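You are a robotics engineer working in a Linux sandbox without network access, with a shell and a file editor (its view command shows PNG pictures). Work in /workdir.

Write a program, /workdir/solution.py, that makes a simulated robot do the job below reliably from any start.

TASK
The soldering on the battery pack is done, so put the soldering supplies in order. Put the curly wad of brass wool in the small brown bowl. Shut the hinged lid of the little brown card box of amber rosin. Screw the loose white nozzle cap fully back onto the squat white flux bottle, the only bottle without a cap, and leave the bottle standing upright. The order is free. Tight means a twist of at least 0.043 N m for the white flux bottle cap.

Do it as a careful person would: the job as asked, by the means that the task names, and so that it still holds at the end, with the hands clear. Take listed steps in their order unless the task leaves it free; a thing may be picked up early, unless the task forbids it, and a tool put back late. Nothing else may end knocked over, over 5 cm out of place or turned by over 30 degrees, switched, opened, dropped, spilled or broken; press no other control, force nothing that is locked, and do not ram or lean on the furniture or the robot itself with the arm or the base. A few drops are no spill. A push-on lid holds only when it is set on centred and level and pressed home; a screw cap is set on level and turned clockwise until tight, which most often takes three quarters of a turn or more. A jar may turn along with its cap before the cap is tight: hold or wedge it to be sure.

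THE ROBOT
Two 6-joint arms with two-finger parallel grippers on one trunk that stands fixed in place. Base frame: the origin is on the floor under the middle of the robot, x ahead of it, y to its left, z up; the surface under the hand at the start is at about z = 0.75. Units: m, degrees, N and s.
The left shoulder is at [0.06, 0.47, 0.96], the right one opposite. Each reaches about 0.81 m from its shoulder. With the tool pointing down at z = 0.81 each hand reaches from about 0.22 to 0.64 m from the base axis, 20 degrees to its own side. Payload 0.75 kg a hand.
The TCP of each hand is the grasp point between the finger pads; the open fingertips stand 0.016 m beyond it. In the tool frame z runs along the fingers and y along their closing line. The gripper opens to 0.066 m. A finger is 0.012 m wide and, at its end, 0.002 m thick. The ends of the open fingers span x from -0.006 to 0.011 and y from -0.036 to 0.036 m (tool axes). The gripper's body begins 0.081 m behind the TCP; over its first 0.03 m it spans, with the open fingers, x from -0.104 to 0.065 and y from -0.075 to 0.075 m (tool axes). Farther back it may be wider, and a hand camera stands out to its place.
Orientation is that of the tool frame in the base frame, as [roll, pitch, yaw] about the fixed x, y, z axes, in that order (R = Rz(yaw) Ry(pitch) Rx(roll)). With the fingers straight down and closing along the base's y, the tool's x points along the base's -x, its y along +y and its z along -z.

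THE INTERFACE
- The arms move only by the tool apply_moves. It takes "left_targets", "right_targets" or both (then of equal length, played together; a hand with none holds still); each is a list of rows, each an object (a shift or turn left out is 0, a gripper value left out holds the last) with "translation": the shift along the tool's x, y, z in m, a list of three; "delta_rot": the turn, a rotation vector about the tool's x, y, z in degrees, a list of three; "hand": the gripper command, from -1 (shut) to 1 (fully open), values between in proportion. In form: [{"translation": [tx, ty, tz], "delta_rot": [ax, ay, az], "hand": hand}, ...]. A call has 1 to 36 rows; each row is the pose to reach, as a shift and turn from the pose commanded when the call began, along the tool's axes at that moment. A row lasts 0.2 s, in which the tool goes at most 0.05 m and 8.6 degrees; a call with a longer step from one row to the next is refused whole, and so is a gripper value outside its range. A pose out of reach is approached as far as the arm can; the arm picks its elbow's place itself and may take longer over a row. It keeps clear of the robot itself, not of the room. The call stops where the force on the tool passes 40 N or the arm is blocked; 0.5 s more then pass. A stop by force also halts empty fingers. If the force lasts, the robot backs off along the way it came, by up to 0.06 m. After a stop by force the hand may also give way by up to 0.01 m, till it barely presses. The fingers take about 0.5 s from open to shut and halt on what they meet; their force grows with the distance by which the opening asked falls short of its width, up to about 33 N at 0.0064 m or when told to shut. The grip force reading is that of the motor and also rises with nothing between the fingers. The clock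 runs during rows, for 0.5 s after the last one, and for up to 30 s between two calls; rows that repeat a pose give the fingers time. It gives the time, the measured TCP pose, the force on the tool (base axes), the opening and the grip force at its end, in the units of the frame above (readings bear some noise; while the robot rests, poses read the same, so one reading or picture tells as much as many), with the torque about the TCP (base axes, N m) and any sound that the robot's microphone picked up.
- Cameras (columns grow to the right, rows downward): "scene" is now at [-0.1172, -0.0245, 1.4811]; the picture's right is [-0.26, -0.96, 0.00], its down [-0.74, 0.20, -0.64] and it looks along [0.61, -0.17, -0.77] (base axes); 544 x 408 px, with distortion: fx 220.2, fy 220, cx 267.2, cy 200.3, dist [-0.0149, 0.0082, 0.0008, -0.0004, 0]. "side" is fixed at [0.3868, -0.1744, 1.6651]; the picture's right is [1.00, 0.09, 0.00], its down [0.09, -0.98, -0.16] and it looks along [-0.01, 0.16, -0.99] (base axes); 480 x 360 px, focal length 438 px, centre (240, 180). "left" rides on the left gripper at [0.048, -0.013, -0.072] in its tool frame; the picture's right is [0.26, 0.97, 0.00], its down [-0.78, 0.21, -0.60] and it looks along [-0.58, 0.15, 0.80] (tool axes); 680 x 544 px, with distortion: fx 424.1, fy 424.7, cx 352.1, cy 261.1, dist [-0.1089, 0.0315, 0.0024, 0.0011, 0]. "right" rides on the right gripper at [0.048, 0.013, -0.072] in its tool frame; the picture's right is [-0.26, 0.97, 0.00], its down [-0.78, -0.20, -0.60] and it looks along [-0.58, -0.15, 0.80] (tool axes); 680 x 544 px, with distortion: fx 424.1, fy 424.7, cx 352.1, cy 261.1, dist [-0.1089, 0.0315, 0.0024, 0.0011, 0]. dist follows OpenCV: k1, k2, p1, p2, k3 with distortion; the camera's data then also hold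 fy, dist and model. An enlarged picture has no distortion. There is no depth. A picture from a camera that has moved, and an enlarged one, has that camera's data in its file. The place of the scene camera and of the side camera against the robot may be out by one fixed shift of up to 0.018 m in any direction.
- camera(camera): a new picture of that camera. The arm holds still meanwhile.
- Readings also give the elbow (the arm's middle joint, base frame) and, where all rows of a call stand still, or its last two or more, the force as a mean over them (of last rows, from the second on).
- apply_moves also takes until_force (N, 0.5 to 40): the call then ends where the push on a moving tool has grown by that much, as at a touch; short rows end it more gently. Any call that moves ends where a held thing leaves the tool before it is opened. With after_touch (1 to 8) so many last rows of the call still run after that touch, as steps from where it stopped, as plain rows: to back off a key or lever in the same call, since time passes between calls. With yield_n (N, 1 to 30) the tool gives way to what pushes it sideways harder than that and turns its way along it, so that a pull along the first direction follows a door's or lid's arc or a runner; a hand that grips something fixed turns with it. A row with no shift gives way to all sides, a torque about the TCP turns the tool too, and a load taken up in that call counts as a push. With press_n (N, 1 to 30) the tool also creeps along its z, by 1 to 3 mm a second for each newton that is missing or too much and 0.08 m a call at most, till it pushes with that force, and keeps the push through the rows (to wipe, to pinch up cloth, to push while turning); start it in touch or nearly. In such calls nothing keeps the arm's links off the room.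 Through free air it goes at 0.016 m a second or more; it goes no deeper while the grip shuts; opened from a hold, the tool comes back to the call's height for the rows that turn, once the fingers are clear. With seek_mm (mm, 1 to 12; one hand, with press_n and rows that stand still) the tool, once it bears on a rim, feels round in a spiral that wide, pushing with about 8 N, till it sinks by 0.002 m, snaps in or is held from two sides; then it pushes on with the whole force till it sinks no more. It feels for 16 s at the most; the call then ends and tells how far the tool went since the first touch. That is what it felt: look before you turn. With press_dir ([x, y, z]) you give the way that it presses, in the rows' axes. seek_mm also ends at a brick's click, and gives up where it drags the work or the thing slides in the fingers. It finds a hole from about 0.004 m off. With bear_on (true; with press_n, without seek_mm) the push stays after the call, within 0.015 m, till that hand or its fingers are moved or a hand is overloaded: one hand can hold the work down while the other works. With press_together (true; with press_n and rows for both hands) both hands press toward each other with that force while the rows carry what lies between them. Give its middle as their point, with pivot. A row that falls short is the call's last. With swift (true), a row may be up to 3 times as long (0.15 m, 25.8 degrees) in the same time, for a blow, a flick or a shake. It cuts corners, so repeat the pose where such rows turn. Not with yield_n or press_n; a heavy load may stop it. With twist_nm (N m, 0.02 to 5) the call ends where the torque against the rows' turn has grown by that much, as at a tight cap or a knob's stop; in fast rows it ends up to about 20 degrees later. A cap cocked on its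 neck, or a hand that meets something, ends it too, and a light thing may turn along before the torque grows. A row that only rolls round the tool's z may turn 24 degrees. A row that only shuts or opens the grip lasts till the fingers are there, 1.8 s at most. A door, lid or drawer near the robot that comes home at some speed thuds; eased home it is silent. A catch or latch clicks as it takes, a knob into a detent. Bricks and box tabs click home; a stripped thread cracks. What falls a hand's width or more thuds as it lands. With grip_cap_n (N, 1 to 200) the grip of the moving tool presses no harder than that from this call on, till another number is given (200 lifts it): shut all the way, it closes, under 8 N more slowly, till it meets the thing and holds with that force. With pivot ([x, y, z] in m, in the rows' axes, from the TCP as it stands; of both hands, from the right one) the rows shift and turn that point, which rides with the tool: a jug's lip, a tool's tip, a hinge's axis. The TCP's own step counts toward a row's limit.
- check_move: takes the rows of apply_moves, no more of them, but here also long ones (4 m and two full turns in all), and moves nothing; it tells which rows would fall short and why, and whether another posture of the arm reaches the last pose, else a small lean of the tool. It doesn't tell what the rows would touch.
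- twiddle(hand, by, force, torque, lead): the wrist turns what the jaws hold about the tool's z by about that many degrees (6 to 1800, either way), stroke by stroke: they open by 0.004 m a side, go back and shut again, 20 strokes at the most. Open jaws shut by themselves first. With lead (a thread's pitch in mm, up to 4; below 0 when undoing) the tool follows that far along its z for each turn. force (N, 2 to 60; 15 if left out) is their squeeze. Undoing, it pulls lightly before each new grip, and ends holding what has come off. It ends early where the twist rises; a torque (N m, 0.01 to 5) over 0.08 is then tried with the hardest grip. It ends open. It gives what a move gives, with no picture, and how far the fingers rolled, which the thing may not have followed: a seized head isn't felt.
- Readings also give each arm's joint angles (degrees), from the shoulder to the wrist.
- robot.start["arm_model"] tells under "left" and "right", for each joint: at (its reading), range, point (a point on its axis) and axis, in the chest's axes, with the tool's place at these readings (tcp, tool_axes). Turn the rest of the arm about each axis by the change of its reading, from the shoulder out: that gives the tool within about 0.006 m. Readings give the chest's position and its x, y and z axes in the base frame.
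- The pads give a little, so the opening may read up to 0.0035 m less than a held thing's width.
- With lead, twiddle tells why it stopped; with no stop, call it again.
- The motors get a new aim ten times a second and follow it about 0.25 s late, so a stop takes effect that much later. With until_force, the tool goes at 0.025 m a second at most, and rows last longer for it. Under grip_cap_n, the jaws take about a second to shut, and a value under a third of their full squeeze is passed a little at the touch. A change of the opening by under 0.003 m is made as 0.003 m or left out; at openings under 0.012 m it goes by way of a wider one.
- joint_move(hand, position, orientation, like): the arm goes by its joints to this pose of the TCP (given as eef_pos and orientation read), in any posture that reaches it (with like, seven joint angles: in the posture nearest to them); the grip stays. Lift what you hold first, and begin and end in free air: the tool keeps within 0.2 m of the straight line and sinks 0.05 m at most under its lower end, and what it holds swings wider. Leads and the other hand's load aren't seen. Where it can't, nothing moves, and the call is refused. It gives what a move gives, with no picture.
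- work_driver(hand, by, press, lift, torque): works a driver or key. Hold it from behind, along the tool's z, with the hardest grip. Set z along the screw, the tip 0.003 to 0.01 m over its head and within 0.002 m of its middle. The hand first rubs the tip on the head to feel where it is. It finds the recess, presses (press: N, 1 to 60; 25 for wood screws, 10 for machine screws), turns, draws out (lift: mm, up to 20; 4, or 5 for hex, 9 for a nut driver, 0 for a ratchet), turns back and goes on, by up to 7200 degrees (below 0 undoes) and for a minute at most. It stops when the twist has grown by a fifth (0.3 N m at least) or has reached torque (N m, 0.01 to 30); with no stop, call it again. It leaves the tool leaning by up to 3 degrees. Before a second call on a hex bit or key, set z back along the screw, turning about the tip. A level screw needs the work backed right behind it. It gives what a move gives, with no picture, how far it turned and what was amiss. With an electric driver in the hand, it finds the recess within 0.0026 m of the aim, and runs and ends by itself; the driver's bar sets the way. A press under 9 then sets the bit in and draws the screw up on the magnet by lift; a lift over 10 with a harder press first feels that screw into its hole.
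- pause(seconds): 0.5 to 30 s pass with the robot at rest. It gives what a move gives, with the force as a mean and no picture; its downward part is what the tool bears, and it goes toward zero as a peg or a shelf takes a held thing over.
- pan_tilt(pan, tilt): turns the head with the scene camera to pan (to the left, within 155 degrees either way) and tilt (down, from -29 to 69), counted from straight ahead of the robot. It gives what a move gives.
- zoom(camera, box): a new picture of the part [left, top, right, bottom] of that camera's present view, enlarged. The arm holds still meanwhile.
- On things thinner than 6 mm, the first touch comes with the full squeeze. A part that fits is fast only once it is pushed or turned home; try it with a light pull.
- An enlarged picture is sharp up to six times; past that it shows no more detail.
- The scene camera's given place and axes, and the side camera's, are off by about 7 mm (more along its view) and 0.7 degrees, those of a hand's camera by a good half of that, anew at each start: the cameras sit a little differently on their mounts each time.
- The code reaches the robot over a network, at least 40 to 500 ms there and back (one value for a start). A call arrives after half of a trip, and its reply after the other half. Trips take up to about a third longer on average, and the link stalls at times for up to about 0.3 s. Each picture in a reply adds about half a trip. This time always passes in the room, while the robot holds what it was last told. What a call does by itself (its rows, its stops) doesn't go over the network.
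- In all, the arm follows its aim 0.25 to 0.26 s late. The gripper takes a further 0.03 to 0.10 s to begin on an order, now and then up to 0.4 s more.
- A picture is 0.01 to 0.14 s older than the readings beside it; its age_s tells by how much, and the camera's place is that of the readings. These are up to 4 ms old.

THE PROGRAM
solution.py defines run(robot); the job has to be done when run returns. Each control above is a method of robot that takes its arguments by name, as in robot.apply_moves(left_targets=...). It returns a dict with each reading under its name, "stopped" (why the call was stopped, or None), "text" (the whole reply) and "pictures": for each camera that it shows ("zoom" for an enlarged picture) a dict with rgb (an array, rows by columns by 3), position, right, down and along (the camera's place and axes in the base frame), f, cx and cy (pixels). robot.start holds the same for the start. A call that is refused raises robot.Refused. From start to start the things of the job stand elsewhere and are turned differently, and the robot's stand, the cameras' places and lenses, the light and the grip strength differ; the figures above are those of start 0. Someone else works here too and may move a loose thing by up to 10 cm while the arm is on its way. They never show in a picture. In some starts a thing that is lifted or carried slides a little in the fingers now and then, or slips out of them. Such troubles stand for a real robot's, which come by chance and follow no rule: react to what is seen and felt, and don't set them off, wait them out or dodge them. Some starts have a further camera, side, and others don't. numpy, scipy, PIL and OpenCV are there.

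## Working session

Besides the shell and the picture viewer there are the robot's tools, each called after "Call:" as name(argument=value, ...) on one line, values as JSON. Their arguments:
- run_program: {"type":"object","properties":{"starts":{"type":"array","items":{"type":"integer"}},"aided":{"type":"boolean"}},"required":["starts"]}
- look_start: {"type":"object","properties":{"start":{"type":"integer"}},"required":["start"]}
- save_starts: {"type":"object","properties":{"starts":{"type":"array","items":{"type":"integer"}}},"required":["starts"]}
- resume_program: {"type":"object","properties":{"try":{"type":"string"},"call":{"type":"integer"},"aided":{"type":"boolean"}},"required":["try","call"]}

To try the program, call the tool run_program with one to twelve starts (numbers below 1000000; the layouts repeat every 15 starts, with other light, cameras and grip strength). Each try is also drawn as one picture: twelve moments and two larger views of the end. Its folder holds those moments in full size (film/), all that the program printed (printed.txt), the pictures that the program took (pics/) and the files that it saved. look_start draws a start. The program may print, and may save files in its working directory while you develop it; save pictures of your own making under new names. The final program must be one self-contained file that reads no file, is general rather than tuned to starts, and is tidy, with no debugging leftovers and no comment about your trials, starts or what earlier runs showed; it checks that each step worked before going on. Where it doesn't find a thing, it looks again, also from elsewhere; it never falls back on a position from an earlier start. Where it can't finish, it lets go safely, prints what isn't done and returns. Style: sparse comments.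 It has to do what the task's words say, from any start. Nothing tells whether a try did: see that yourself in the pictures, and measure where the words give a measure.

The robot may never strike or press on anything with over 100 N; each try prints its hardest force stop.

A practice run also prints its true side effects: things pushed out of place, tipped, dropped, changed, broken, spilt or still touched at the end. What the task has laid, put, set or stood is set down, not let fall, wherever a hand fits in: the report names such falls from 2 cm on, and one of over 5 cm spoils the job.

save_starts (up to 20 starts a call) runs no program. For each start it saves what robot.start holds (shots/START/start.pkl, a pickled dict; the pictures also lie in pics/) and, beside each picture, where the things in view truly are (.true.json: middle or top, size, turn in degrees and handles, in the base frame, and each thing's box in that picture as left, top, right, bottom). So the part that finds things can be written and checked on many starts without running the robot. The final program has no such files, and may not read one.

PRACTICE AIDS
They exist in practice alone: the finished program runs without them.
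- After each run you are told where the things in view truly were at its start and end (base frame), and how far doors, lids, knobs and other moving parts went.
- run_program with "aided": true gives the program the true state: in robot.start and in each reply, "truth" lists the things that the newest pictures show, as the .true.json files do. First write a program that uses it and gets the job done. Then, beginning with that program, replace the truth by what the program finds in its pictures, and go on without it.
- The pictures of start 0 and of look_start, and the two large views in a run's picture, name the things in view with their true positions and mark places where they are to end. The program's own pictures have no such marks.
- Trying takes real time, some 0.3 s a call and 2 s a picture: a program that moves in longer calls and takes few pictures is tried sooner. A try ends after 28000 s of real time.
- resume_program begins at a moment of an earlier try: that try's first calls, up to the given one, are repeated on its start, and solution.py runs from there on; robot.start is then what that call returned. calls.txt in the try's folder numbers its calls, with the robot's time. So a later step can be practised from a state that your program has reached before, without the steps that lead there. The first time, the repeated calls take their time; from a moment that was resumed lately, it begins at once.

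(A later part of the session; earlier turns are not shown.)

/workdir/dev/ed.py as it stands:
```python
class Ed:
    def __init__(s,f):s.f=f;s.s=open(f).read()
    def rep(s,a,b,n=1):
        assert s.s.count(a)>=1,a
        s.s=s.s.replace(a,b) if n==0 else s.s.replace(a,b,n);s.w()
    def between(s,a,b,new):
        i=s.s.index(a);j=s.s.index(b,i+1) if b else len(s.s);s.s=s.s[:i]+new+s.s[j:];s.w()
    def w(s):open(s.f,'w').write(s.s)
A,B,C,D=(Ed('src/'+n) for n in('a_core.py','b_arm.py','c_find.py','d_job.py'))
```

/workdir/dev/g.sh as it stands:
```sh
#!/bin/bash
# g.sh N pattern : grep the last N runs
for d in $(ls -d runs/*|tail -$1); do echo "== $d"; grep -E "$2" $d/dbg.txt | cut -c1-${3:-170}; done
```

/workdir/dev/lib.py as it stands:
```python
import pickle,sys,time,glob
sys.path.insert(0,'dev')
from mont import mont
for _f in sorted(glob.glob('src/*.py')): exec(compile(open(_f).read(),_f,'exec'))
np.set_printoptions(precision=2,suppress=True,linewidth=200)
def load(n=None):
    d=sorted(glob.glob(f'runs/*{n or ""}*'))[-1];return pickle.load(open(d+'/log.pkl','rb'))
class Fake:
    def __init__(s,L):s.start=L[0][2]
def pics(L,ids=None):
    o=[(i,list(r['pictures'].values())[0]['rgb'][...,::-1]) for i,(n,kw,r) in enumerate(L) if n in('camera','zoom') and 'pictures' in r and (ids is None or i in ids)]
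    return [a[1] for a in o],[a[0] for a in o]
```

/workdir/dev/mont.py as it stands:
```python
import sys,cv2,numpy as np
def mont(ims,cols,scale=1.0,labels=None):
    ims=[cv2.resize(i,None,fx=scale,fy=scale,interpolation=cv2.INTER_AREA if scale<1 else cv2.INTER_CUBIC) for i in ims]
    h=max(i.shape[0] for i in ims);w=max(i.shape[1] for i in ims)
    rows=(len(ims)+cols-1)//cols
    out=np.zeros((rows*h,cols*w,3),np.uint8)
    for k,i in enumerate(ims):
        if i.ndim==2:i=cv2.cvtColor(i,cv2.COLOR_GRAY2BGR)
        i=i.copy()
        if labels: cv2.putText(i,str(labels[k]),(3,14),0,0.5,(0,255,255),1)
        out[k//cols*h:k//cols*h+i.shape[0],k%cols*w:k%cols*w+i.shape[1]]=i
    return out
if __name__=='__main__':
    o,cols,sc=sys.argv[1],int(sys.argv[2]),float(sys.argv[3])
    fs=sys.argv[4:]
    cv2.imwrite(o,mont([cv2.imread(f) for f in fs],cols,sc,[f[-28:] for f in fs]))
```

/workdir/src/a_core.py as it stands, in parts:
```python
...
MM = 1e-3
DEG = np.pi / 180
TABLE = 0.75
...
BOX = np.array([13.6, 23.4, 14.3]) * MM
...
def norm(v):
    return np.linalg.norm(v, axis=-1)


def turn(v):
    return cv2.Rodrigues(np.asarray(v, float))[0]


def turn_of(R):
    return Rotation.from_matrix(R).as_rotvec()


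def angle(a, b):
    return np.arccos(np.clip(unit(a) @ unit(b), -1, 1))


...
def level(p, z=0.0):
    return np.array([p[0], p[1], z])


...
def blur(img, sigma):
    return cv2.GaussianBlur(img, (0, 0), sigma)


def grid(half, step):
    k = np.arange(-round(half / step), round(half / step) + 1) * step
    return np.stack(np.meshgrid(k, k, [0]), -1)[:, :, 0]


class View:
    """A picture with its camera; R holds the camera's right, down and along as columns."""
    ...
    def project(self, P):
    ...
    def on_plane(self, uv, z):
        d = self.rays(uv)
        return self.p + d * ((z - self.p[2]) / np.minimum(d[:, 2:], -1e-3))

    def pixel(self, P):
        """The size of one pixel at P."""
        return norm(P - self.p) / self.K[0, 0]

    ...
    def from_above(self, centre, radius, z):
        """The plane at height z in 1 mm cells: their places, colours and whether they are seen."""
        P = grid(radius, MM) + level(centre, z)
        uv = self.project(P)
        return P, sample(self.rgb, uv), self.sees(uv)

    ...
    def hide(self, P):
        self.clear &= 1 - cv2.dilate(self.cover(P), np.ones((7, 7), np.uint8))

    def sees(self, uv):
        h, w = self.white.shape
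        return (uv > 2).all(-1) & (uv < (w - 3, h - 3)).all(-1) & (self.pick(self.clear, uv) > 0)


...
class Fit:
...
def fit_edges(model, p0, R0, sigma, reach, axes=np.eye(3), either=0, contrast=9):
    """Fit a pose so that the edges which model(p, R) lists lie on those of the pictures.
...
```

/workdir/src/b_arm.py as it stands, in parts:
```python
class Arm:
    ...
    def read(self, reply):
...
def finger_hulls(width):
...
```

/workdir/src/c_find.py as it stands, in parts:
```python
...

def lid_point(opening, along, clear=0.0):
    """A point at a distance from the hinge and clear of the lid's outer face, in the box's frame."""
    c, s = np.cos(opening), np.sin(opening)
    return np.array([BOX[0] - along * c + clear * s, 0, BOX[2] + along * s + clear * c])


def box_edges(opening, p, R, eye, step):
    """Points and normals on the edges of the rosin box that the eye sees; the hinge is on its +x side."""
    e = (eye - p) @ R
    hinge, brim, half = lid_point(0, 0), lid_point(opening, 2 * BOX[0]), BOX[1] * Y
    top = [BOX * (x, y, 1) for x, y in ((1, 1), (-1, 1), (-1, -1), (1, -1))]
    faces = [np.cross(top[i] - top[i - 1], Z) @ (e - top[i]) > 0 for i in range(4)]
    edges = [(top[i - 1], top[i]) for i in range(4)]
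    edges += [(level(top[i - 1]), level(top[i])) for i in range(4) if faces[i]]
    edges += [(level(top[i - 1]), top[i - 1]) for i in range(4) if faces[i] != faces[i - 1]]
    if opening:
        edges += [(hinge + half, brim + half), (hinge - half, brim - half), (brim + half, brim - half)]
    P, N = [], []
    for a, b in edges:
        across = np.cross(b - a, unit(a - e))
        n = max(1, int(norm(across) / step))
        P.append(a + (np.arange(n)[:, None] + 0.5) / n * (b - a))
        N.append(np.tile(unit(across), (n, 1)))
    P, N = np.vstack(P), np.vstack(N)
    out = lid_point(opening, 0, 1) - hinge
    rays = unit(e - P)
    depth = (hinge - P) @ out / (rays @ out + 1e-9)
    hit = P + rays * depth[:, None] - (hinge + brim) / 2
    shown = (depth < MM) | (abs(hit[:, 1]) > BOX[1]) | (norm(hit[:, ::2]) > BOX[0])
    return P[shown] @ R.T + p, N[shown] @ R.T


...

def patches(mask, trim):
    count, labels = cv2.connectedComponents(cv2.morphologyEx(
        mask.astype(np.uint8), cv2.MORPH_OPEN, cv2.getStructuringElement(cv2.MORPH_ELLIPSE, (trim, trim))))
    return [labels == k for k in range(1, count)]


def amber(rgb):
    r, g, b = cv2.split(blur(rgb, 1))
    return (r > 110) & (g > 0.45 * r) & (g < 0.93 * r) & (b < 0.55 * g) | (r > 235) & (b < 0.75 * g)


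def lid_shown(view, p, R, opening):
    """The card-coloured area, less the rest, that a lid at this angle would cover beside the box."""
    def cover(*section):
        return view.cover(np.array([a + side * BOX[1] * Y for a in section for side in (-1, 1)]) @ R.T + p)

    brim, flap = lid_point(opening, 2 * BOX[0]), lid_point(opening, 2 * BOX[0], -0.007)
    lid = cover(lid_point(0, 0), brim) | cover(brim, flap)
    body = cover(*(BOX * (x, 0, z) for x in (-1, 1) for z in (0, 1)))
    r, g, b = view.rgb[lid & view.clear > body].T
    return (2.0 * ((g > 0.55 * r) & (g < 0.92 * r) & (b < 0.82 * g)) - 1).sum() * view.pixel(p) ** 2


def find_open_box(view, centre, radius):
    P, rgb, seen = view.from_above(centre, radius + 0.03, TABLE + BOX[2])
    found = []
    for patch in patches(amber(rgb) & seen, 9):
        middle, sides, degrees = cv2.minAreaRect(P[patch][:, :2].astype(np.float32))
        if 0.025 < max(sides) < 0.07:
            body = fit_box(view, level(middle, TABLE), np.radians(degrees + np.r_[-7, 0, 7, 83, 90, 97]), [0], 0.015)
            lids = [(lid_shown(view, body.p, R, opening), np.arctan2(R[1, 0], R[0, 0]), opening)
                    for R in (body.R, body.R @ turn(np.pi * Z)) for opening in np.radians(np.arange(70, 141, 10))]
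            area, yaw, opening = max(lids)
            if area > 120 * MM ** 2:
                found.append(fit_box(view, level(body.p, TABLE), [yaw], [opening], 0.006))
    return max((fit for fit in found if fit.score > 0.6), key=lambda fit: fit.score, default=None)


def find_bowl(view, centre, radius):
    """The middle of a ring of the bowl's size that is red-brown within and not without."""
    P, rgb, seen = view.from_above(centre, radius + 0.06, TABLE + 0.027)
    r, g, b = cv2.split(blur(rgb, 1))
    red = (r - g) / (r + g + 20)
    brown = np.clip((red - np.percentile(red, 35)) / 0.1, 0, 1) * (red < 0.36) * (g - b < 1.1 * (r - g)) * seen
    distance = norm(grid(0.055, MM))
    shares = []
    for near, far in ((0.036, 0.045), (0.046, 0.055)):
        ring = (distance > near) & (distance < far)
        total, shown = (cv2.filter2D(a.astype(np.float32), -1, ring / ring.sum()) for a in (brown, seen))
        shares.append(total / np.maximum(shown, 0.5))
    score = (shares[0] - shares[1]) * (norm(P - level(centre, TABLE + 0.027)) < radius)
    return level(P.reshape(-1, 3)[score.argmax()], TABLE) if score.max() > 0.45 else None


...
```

```bash
cd /workdir; for s in 1 5 2; do echo == $s; grep -E ' ld ' runs/018_start$s/dbg.txt | sed 's/(right hand): the//; s/by the amount.*//' | cut -c1-185 | head -8; done; python3 - <<'EOF'
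exec(open('dev/lib.py').read())
ims=[];lab=[]
for s,ids in((1,(29,35,39)),(2,(39,)),(4,(28,56)),(5,(15,)),(7,(15,))):
    L=load(f'018_start{s}');im,ii=pics(L,ids);ims+=im;lab+=[f'{s}_{i}' for i in ii]
cv2.imwrite('view/a.png',mont(ims,4,.6,lab))
EOF
```

```text
== 1
[149] -4 [ 450.44 -125.19  829.26] ld [0.81 0.19 0.46] Fz 13.9 Mz 0.02 [[0.442, -0.124, 0.829], -174.0, 1] [[0.442, -0.124, 0.785], 143.0, 0]
[151] 155 [ 450.04 -125.66  827.38] ld [0.62 0.15 0.33] Fz 11.1 Mz 0.03 [[0.442, -0.124, 0.828], 26.0, 1] [[0.442, -0.124, 0.785], 143.0, 0]
[165] -1 [ 447.54 -126.54  829.8 ] ld [1.85 0.73 1.29] Fz 22.4 Mz 0.16 [[0.439, -0.125, 0.827], -130.0, 0] [[0.439, -0.125, 0.785], 28.0, 0]
[167] 157 [ 447.36 -127.    829.53] ld [1.87 0.62 1.06] Fz 18. Mz 0.07 [[0.441, -0.124, 0.827], 72.0, 0] [[0.441, -0.124, 0.785], -131.0, 0]
[179] -1 [ 445.73 -123.97  829.32] ld [1.82 0.75 1.06] Fz 20.9 Mz 0.09 [[0.439, -0.122, 0.827], -82.0, 0] [[0.439, -0.122, 0.785], 76.0, 0]
[181] 157 [ 445.45 -124.59  828.81] ld [1.99 0.31 1.06] Fz 22.3 Mz 0.12 [[0.438, -0.123, 0.827], 121.0, 0] [[0.438, -0.122, 0.785], -81.0, 0]
[194] -1 [ 442.79 -124.01  829.45] ld [1.95 0.57 1.32] Fz 21.5 Mz 0.05 [[0.436, -0.122, 0.827], -35.0, 0] [[0.435, -0.122, 0.785], 122.0, 0]
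[196] 157 [ 442.48 -124.81  828.75] ld [2.02 0.27 1.01] Fz 20.7 Mz 0.09 [[0.436, -0.122, 0.827], 168.0, 0] [[0.436, -0.122, 0.785], -35.0, 0]
== 5
[168] -5 [ 447.99 -118.43  832.32] ld [0.78 0.23 0.31] Fz 14.9 Mz -0.02 [[0.439, -0.116, 0.829], -173.0, 1] [[0.439, -0.116, 0.785], 91.0, 0]
[170] 153 [ 446.68 -119.95  830.43] ld [0.57 0.25 0.35] Fz 9.6 Mz 0.02 [[0.439, -0.116, 0.828], 28.0, 1] [[0.439, -0.115, 0.785], 90.0, 0]
[183] -101 [ 446.13 -116.64  828.96] ld [0. 0. 0.] Fz 0.9 Mz -0.13 [[0.438, -0.113, 0.827], -31.0, 0] [[0.438, -0.113, 0.785], 72.0, 0] stopped in row 9  torque grew 
[185] -79 [ 446.17 -116.56  828.91] ld [2.11 0.61 1.65] Fz 14.3 Mz 0.18 [[0.438, -0.112, 0.827], -53.0, 0] [[0.438, -0.112, 0.785], 50.0, 0]
[187] 79 [ 446.81 -117.59  828.85] ld [2.05 0.71 1.53] Fz 14.3 Mz 0.09 [[0.441, -0.115, 0.827], 149.0, 0] [[0.441, -0.115, 0.785], -108.0, 0]
[189] 113 [ 446.43 -116.87  828.87] ld [0. 0. 0.] Fz -1.2 Mz -0.1 [[0.44, -0.115, 0.827], 115.0, 0] [[0.439, -0.115, 0.785], -142.0, 0] stopped in row 10  torque grew 
[191] 136 [ 446.77 -117.2   828.82] ld [2.17 0.51 1.66] Fz 12.5 Mz 0.17 [[0.439, -0.115, 0.827], 92.0, 0] [[0.439, -0.115, 0.785], -164.0, 0]
[193] 138 [ 446.74 -117.09  828.79] ld [0. 0. 0.] Fz 0. Mz 0. [[0.439, -0.115, 0.827], 90.0, 0] [[0.439, -0.115, 0.785], -167.0, 0] stopped in row 4  torque grew 
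== 2
[118] -3 [ 442.61 -123.61  829.97] ld [0.78 0.18 0.79] Fz 12.6 Mz 0.06 [[0.437, -0.121, 0.829], -168.0, 1] [[0.437, -0.121, 0.785], 21.0, 0]
[120] 156 [ 440.91 -125.89  827.95] ld [ 0.72 -0.11  0.57] Fz 13.2 Mz 0.06 [[0.437, -0.121, 0.828], 33.0, 1] [[0.437, -0.121, 0.785], 21.0, 0]
[134] -99 [ 440.21 -124.56  829.44] ld [0. 0. 0.] Fz 3.8 Mz -0.08 [[0.437, -0.121, 0.827], -27.0, 0] [[0.437, -0.121, 0.785], 0.0, 0] stopped in row 10  torque grew 
[136] -93 [ 439.61 -126.26  829.54] ld [0. 0. 0.] Fz 1.5 Mz 0.02 [[0.436, -0.122, 0.827], -33.0, 0] [[0.436, -0.122, 0.785], -6.0, 0] stopped in row 4  torque grew 
```

View /workdir/view/a.png

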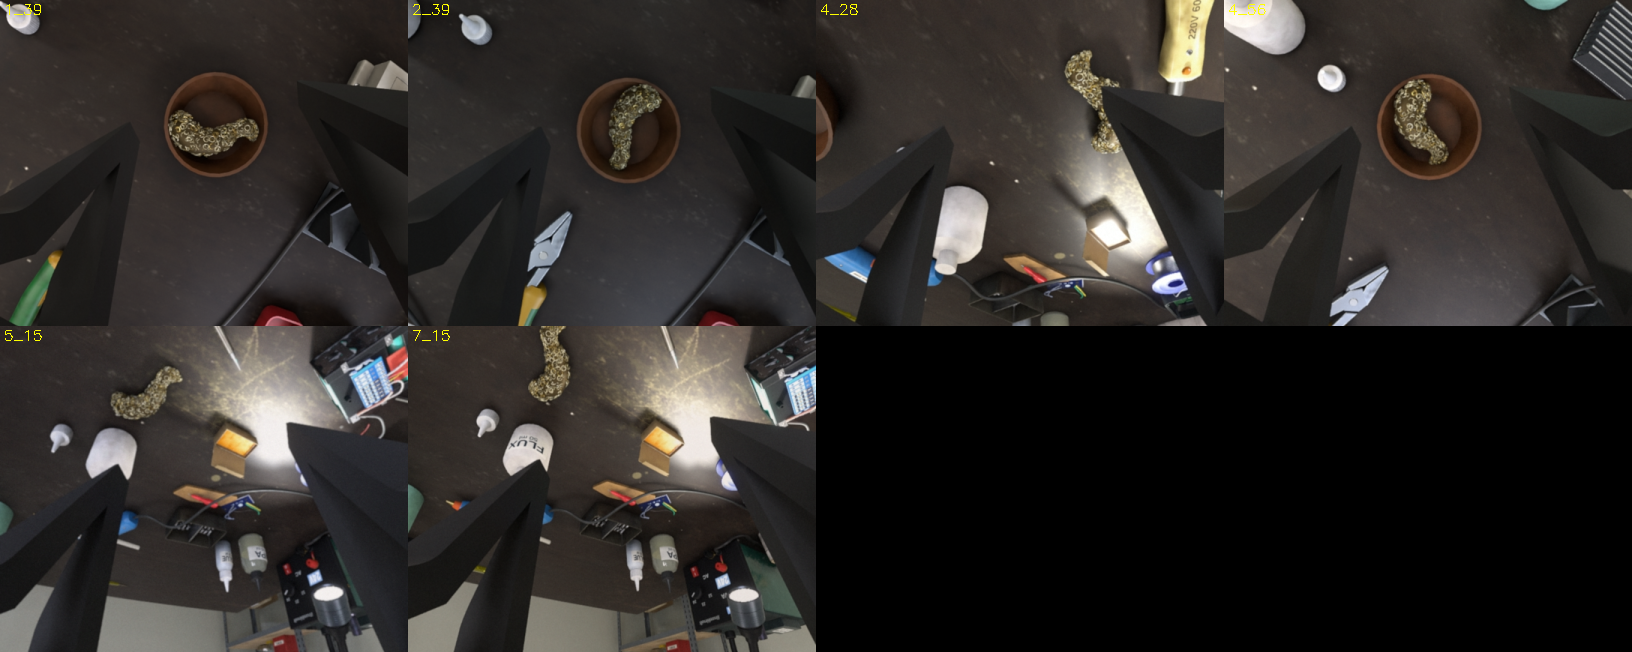

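```bash
cd /workdir; cat > dev/t5.py <<'EOF'
exec(open('dev/lib.py').read())
def tz(r):
    R=Rotation.from_euler('xyz',r['right_orientation'],degrees=True).as_matrix();return -R[:,2]@r['right_moment']
for n,ids in(('016',[*range(110,118)]),('017',range(2,10)),('018_start1',(149,151,165,167,179,181,194,196)),('018_start5',(168,170,185,187,191)),('018_start2',(118,120))):
    L=load(n);print(n,np.array([tz(L[i][2]) for i in ids]))
EOF
python3 dev/t5.py; dev/g.sh 5 'wool down' 130;  for s in 1 2 4 5 7; do grep -A1 'wool down' runs/018_start$s/dbg.txt | tail -1; done; grep -h -B1 -A1 clasp runs/018_start*/dbg.txt | grep 'settled.*\[\['; grep -E 'seat p' runs/018_start[15]/dbg.txt -h| cut -c1-130
```

```text
016 [0.09 0.07 0.1  0.1  0.04 0.11 0.07 0.04]
017 [0.15 0.21 0.24 0.2  0.23 0.16 0.16 0.19]
018_start1 [-0.01  0.01  0.17  0.03  0.08  0.14  0.05  0.08]
018_start5 [-0.01  0.    0.16  0.08  0.15]
018_start2 [0.06 0.06]
== runs/018_start1
[32] wool down p [ 542.51 -330.8   787.8 ] q5 63.72 lead [-0.08  0.24  0.14 -0.05 -0.43 -0.13] F [-2.0, -1.1, 9.9] Mz -0.21 w 0.01
== runs/018_start2
[31] wool down p [ 525.29 -320.98  783.4 ] q5 -9.9 lead [ 0.01 -0.16  0.04 -0.05 -0.56  0.01] F [-5.5, -0.8, 7.0] Mz 0.01 w 0.0187
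== runs/018_start4
[48] wool down p [ 549.12 -211.35  779.53] q5 -64.51 lead [ 0.04 -0.29  0.01  0.   -0.41  0.04] F [1.4, 0.2, 5.4] Mz 0.01 w 0.0169
== runs/018_start5
[51] wool down p [ 568.55 -278.04  782.65] q5 48.61 lead [ 0.1  -0.16 -0.27 -0.2  -0.27  0.16] F [-8.7, -3.7, 6.5] Mz -0.08 w 0.01
== runs/018_start7
[47] wool down p [ 500.75 -286.99  782.7 ] q5 15.92 lead [ 0.04  0.15  0.01  0.07 -0.3  -0.22] F [1.1, 0.3, 9.7] Mz -0.03 w 0.0184
[33] [[0.534, -0.312, 0.773], -8.0, 2] [[0.54, -0.311, 0.764], 156.0, 0]
[32] [[0.531, -0.324, 0.77], -116.0, 13] [[0.527, -0.325, 0.764], 69.0, 0]
[49] [[0.562, -0.203, 0.77], -61.0, 13] [[0.564, -0.208, 0.764], -129.0, 0]
[52] [[0.57, -0.285, 0.771], 178.0, 3] [[0.568, -0.283, 0.764], -91.0, 0]
[48] [[0.506, -0.294, 0.773], -138.0, 1] [[0.504, -0.295, 0.764], 176.0, 0]
[21] settled [0.87 0.47 1.  ] [[0.482, -0.034, 0.758], 9.0, 0]
[21] settled [0.75 0.19 1.93] [[0.434, -0.117, 0.758], -90.0, 0]
[21] settled [0.66 0.44 1.36] [[0.39, -0.059, 0.758], -45.0, 0]
[38] settled [0.24 0.57 0.04] [[0.39, -0.059, 0.758], -45.0, 0]
[41] settled [ 0.43 -0.16  1.71] [[0.445, -0.048, 0.758], -156.0, 0]
[39] settled [-0.18 -0.22 -0.11] [[0.444, -0.084, 0.758], -108.0, 0]
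[112] seat p [ 448.89 -127.24  838.08] q5 -163.91 lead [-0.04  0.58 -0.08  0.1  -0.45 -0.15] F [1.3, 1.1, 12.0] Mz -0.08 w 0.02 31
[126] seat p [ 449.76 -125.68  837.59] q5 -163.64 lead [-0.22  0.23  0.49  0.43 -0.76 -0.5 ] F [-2.4, -0.4, 13.4] Mz -0.06 w 0.02 
[140] seat p [ 450.29 -124.62  837.9 ] q5 -163.65 lead [-0.05  0.5  -0.64  0.22 -0.26 -0.37] F [-8.4, -6.4, 9.0] Mz -0.03 w 0.02 3
[147] seat p [ 450.56 -124.85  831.36] q5 -164.1 lead [ 0.09 -0.3  -0.88 -0.07  0.29  0.36] F [-15.9, -16.0, 0.0] Mz 0.04 w 0.02 3
[132] seat p [ 444.07 -121.54  840.95] q5 -165.12 lead [-0.08  0.41 -0.2   0.26 -0.14 -0.3 ] F [-4.9, -3.8, 10.6] Mz -0.06 w 0.019
[144] seat p [ 446.41 -118.81  841.27] q5 -165.29 lead [-0.08  0.26 -0.4   0.    0.01 -0.07] F [-11.4, -12.3, 6.3] Mz -0.02 w 0.01
[152] seat p [ 445.68 -118.08  841.36] q5 -165.05 lead [ 0.02  0.5  -0.35 -0.02 -0.11 -0.2 ] F [-2.0, -2.7, 10.7] Mz -0.03 w 0.019
[159] seat p [ 446.65 -118.16  841.02] q5 -165.14 lead [-0.04  0.38  0.06  0.12 -0.18 -0.27] F [0.2, 0.3, 11.7] Mz -0.04 w 0.0199 
[166] seat p [ 447.12 -118.66  834.48] q5 -165.51 lead [-0.09 -0.35 -0.56 -0.15 -0.13 -0.13] F [-15.1, -14.3, 1.9] Mz 0. w 0.0199 
```

```bash
cd /workdir; cat >> dev/lib.py <<'EOF'
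def views(n,ids=None):
    d=sorted(glob.glob(f'runs/*{n}'))[-1];L=pickle.load(open(d+'/log.pkl','rb'));V=pickle.load(open(d+'/views.pkl','rb'));tr={}
    for i,(nm,kw,r) in enumerate(L):
        for t in r.get('truth',[]):tr[t['name']]=t
        if i in V and V[i][4] and nm=='camera' and (ids is None or i in ids):
            pic=r['pictures']['right'];v=View(pic);v.p,v.R=V[i][4]
            for h in finger_hulls(V[i][2]):v.hide(h)
            v.p,v.R=V[i][:2];v.tool=V[i][3];v.bgr=pic['rgb'][...,::-1].copy();v.truth=dict(tr);v.tag=f"{d.split('/')[1].replace('_start','.')}:{i}";yield v
def draw(v,P,col=(0,255,0)):
    for u in v.project(P):cv2.circle(v.bgr,tuple(np.clip(u+.5,-9,999).astype(int).tolist()),0,col,-1)
def crop(v,c,half,size=200):
    u=v.project(c);h=half/v.pixel(c);k=size/2/h
    return cv2.warpAffine(v.bgr,np.array([[k,0,size/2-k*u[0]],[0,k,size/2-k*u[1]]]),(size,size))
def runs(pat):return [d[5:] for d in sorted(glob.glob('runs/'+pat))]
EOF
cat > dev/t6.py <<'EOF'
exec(open('dev/lib.py').read())
ims=[];lab=[]
_f=fit_box;fits=[]
def fit_box(*a):f=_f(*a);fits.append((f,a[3][0]));return f
for n in sum((runs(a) for a in sys.argv[1:]),[]):
    k=0
    for v in views(n):
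        t=v.truth
        if 'rosin box' not in t or t['rosin box lid']['now']<50:continue
        c=np.array(t['rosin box']['centre'])
        if not v.sees(v.project(c+grid(.02,.01))).all():continue
        fits.clear();f=find_open_box(v,c,.05)
        if fits:draw(v,box_edges(fits[-1][1],fits[-1][0].p,fits[-1][0].R,v.p,2*MM)[0])
        ims.append(crop(v,c,.05));lab.append(v.tag[4:]+' '+' '.join('%.2f'%a.score for a,o in fits)+(' %d'%(fits[-1][1]/DEG+.5) if fits else''))
cv2.imwrite('view/a.png',mont(ims,8,1,lab))
EOF
python3 dev/t6.py '016*' '018*'
```

```text
(no output)
```

View /workdir/view/a.png

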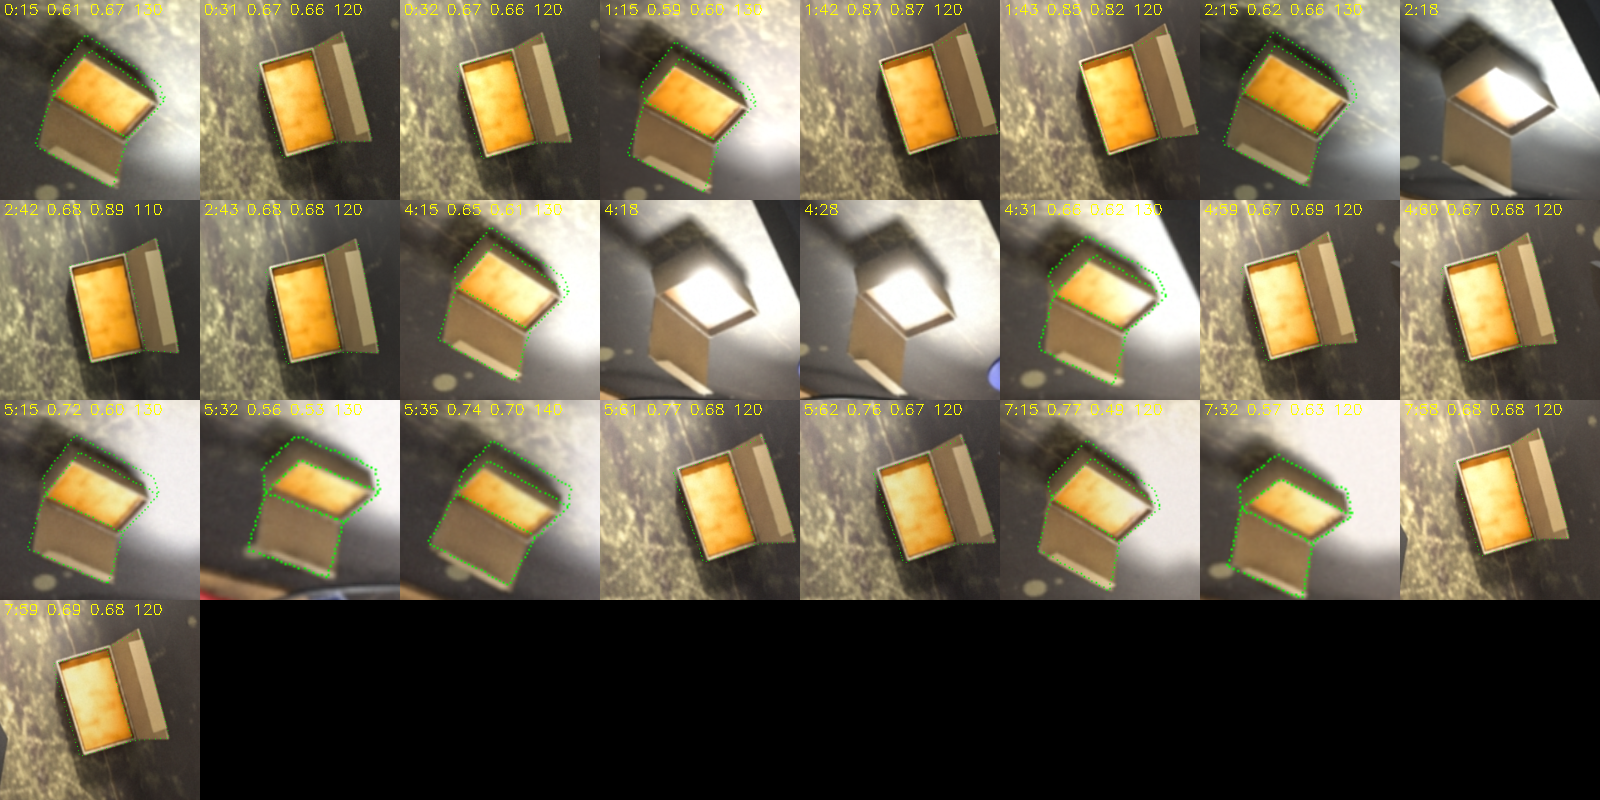

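```bash
cd /workdir; cp src/c_find.py dev/c_find_old.py; python3 - <<'EOF'
exec(open('dev/ed.py').read())
C.between("def box_edges(","def patches(","")
C.rep("\n\n\n\n\ndef lid_point","\n\n\ndef lid_point")
C.between("def amber(","def lid_shown(","")
C.between("def find_open_box(","def find_bowl(",'''def find_open_box(view, centre, radius):
    """An amber rectangle of the rosin's size with a card lid along one side, which becomes its +x side."""
    P, rgb, seen = view.from_above(centre, radius + 0.03, TABLE + BOX[2] - MM)
    r, g, b = cv2.split(blur(rgb, 1))
    amber = (r > 110) & (g > 0.45 * r) & (g < 0.93 * r) & (b < 0.55 * g) | (r > 235) & (b < 0.85 * g)
    found = []
    for patch in patches(amber & seen & (r > 0.8 * cv2.dilate(r * amber, np.ones((21, 21)))), 9):
        middle, sides, degrees = cv2.minAreaRect(P[patch][:, :2].astype(np.float32))
        if 0.016 < min(sides) < 0.031 and 0.033 < max(sides) < 0.052 and patch.sum() * MM ** 2 > 0.8 * np.prod(sides):
            p, yaw = level(middle, TABLE), (degrees + 90 * (sides[0] > sides[1])) * DEG
            found += [(lid_shown(view, p, R, opening * DEG), Fit(p, R))
                      for R in (turn(yaw * Z), turn((yaw + np.pi) * Z)) for opening in range(70, 141, 10)]
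            found[-1][1].dims = sides
    area, box = max(found, key=lambda f: f[0], default=(0, None))
    if box: box.area = area; box.dims = found[-1][1].dims
    return box if area > 120 * MM ** 2 else None


def find_shut_box(view, box):
    """Whether a pale lid covers the box, so that all four of its edges show."""
    corners = np.array([BOX * (x, y, 1) for x, y in ((1, 1), (-1, 1), (-1, -1), (1, -1))])
    P = np.vstack([np.linspace(corners[i - 1], corners[i], 22)[1:-1] for i in range(4)])
    N = np.repeat([X, Y, -X, -Y], 20, axis=0)
    fit = fit_edges(lambda p, R: [(view, view.rgb[..., 1], P @ R.T + p, N @ R.T)], box.p, box.R,
                    [0.005, 0.005, 2 * MM, 0.02, 0.02, 0.2], 0.008 / view.pixel(box.p))
    return fit


''')
EOF
cat > dev/t6.py <<'EOF'
exec(open('dev/lib.py').read())
for n in sum((runs(a) for a in sys.argv[1:]),[]):
    last=None
    for v in views(n):
        t=v.truth
        if 'rosin box' not in t:continue
        c=np.array(t['rosin box']['centre']);op=t['rosin box lid']['now']>50
        vis=v.sees(v.project(c+grid(.02,.01))).all();sl=int(angle(v.p-c,Z)/DEG)
        f=find_open_box(v,v.on_plane([[350,230]],.75)[0],.25)
        if f:last=f;print(v.tag,'slant',sl,'OK' if op and norm(f.p-c)<.03 else 'FALSE',(f.p-c)[:2]/MM,int(turn_of(f.R)[2]/DEG),np.array(f.dims)/MM,int(f.area/MM**2),'shut? %.2f'%find_shut_box(v,f).score,*['%.2f'%find_shut_box(v,Fit(f.p+d,f.R)).score for d in(-.035*X,.055*Y)])
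        elif vis and op:print(v.tag,'slant',sl,'MISS')
        elif vis and last:g=find_shut_box(v,last);print(v.tag,'slant',sl,'shut %.2f'%g.score,(g.p-last.p)/MM)
EOF
python3 dev/t6.py '016*' '018*'
```

```text
016.0:15 slant 33 OK [-4.13 -2.94] 0 [39. 21.] 950 shut? 0.62 0.33 0.43
016.0:31 slant 3 OK [-1.58 -2.14] 0 [39. 22.] 861 shut? 0.96 0.30 0.12
016.0:32 slant 3 OK [-1.58 -2.64] 0 [40. 22.] 843 shut? 0.95 0.29 0.31
016.0:39 slant 2 shut 0.78 [-1.07  0.62 -0.  ]
018.1:15 slant 36 OK [ 0.23 -5.12] 0 [40. 21.] 963 shut? 0.69 0.33 0.41
018.1:42 slant 4 OK [ 7.61 -3.8 ] 0 [22. 40.] 1081 shut? 0.74 0.28 0.10
018.1:43 slant 4 OK [ 7.61 -4.3 ] 0 [41. 22.] 1042 shut? 0.74 0.29 0.26
018.1:50 slant 2 shut 0.78 [ 0.59  1.1  -0.  ]
018.1:93 slant 67 shut 0.78 [-0.21  4.11 -0.  ]
018.2:15 slant 31 OK [-3.05 -7.47] 0 [39. 20.] 968 shut? 0.84 0.28 0.31
018.2:18 slant 54 MISS
018.2:42 slant 2 OK [ 1.28 -5.96] 0 [39. 21.] 872 shut? 0.97 0.31 0.11
018.2:43 slant 2 OK [ 1.28 -6.46] 0 [40. 21.] 852 shut? 0.99 0.30 0.26
018.2:50 slant 0 shut 0.78 [-0.43  1.42 -0.  ]
018.2:94 slant 62 shut 0.60 [ 0.36  5.41 -0.  ]
018.4:15 slant 36 OK [-8.27 -4.66] 0 [39. 21.] 950 shut? 0.68 0.41 0.59
018.4:18 slant 55 MISS
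018.4:28 slant 55 MISS
018.4:31 slant 44 OK [-6.57 -5.73] 0 [21. 38.] 962 shut? 0.65 0.43 0.56
018.4:59 slant 5 OK [-8.72 -2.16] 0 [40. 22.] 837 shut? 0.97 0.29 0.25
018.4:60 slant 5 OK [-8.72 -1.66] 0 [41. 22.] 877 shut? 0.96 0.29 0.07
018.4:67 slant 4 shut 0.78 [-0.56  0.36 -0.  ]
018.5:15 slant 38 OK [-3.42 -8.52] 0 [37. 20.] 875 shut? 0.53 0.34 0.44
018.5:32 slant 53 OK [-17.56  -5.6 ] 0 [18. 36.] 940 shut? 0.49 0.24 0.53
018.5:35 slant 44 OK [-5.13 -1.36] 0 [39. 18.] 1049 shut? 0.51 0.30 0.34
018.5:61 slant 3 OK [ 6.75 -5.41] 0 [41. 22.] 895 shut? 0.71 0.29 0.24
018.5:62 slant 3 MISS
018.5:69 slant 1 shut 0.80 [-2.34 -1.26 -0.  ]
018.5:113 slant 67 shut 0.85 [ 0.02  0.36 -0.  ]
018.7:15 slant 39 OK [-1.4  -4.36] -2 [37.4  20.57] 851 shut? 0.65 0.26 0.41
018.7:32 slant 52 OK [ 1.31 -4.68] 0 [37. 19.] 1047 shut? 0.51 0.21 0.46
018.7:58 slant 2 OK [-2.04 -0.12] 180 [23. 42.] 884 shut? 0.96 0.31 0.16
018.7:59 slant 2 OK [-1.54 -1.62] 180 [22. 39.] 938 shut? 0.97 0.28 0.29
018.7:66 slant 4 shut 0.78 [-1.27  1.42 -0.  ]
```

```bash
cd /workdir; cat > dev/t7.py <<'EOF'
exec(open('dev/lib.py').read())
ims=[]
for n,i in(('016_start0',31),('018_start1',42),('018_start2',42),('018_start4',59),('018_start5',61),('018_start5',62),('018_start7',58),('018_start7',15)):
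    v=next(views(n,[i]));c=np.array(v.truth['rosin box']['centre']);f=find_open_box(v,c,.05) or f
    P,rgb,seen=v.from_above(f.p,.05,TABLE+BOX[2]);x,y=((P-f.p)[...,k]/MM for k in(0,1));o=[]
    for a,b in((-7,7),(17,22),(27,31),(-32,-19)):
        m=rgb[(x>a)&(x<b)&(abs(y)<15)];o.append('%s/%d'%(np.median(m,0).astype(int),m[:,1].std()))
    print(v.tag,*o)
    r,g,b=cv2.split(blur(rgb,1));amber=(r>110)&(g>.45*r)&(g<.93*r)&(b<.55*g)|(r>235)&(b<.85*g)
    m=amber&(r>.8*cv2.dilate(r*amber,np.ones((21,21))))
    ims.append(np.vstack([rgb[...,::-1],np.dstack([m*255]*3),np.dstack([np.clip((r-g)/(r+10)*800,0,255)]*3)]).astype(np.uint8))
cv2.imwrite('view/a.png',mont(ims,8,1.6))
EOF
python3 dev/t7.py
```

```text
016.0:31 [253 189  71]/21 [119  93  60]/4 [171 150 104]/15 [135 126  98]/19
018.1:42 [254 176  56]/19 [118  89  57]/3 [168 142  99]/4 [135 121  96]/22
018.2:42 [254 184  57]/19 [115  93  63]/3 [164 147 104]/18 [127 120  97]/18
018.4:59 [253 221 124]/19 [148 113  73]/4 [201 171 120]/27 [166 151 118]/24
018.5:61 [253 205  99]/19 [141 110  78]/3 [191 165 122]/3 [152 140 114]/23
018.5:62 [232 187  90]/17 [128 100  71]/3 [175 149 110]/3 [139 127 104]/22
018.7:58 [254 225 130]/18 [157 120  77]/5 [199 169 122]/50 [168 151 118]/24
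018.7:15 [239 204 116]/18 [141 108  70]/2 [141 110  70]/12 [202 193 181]/70
```

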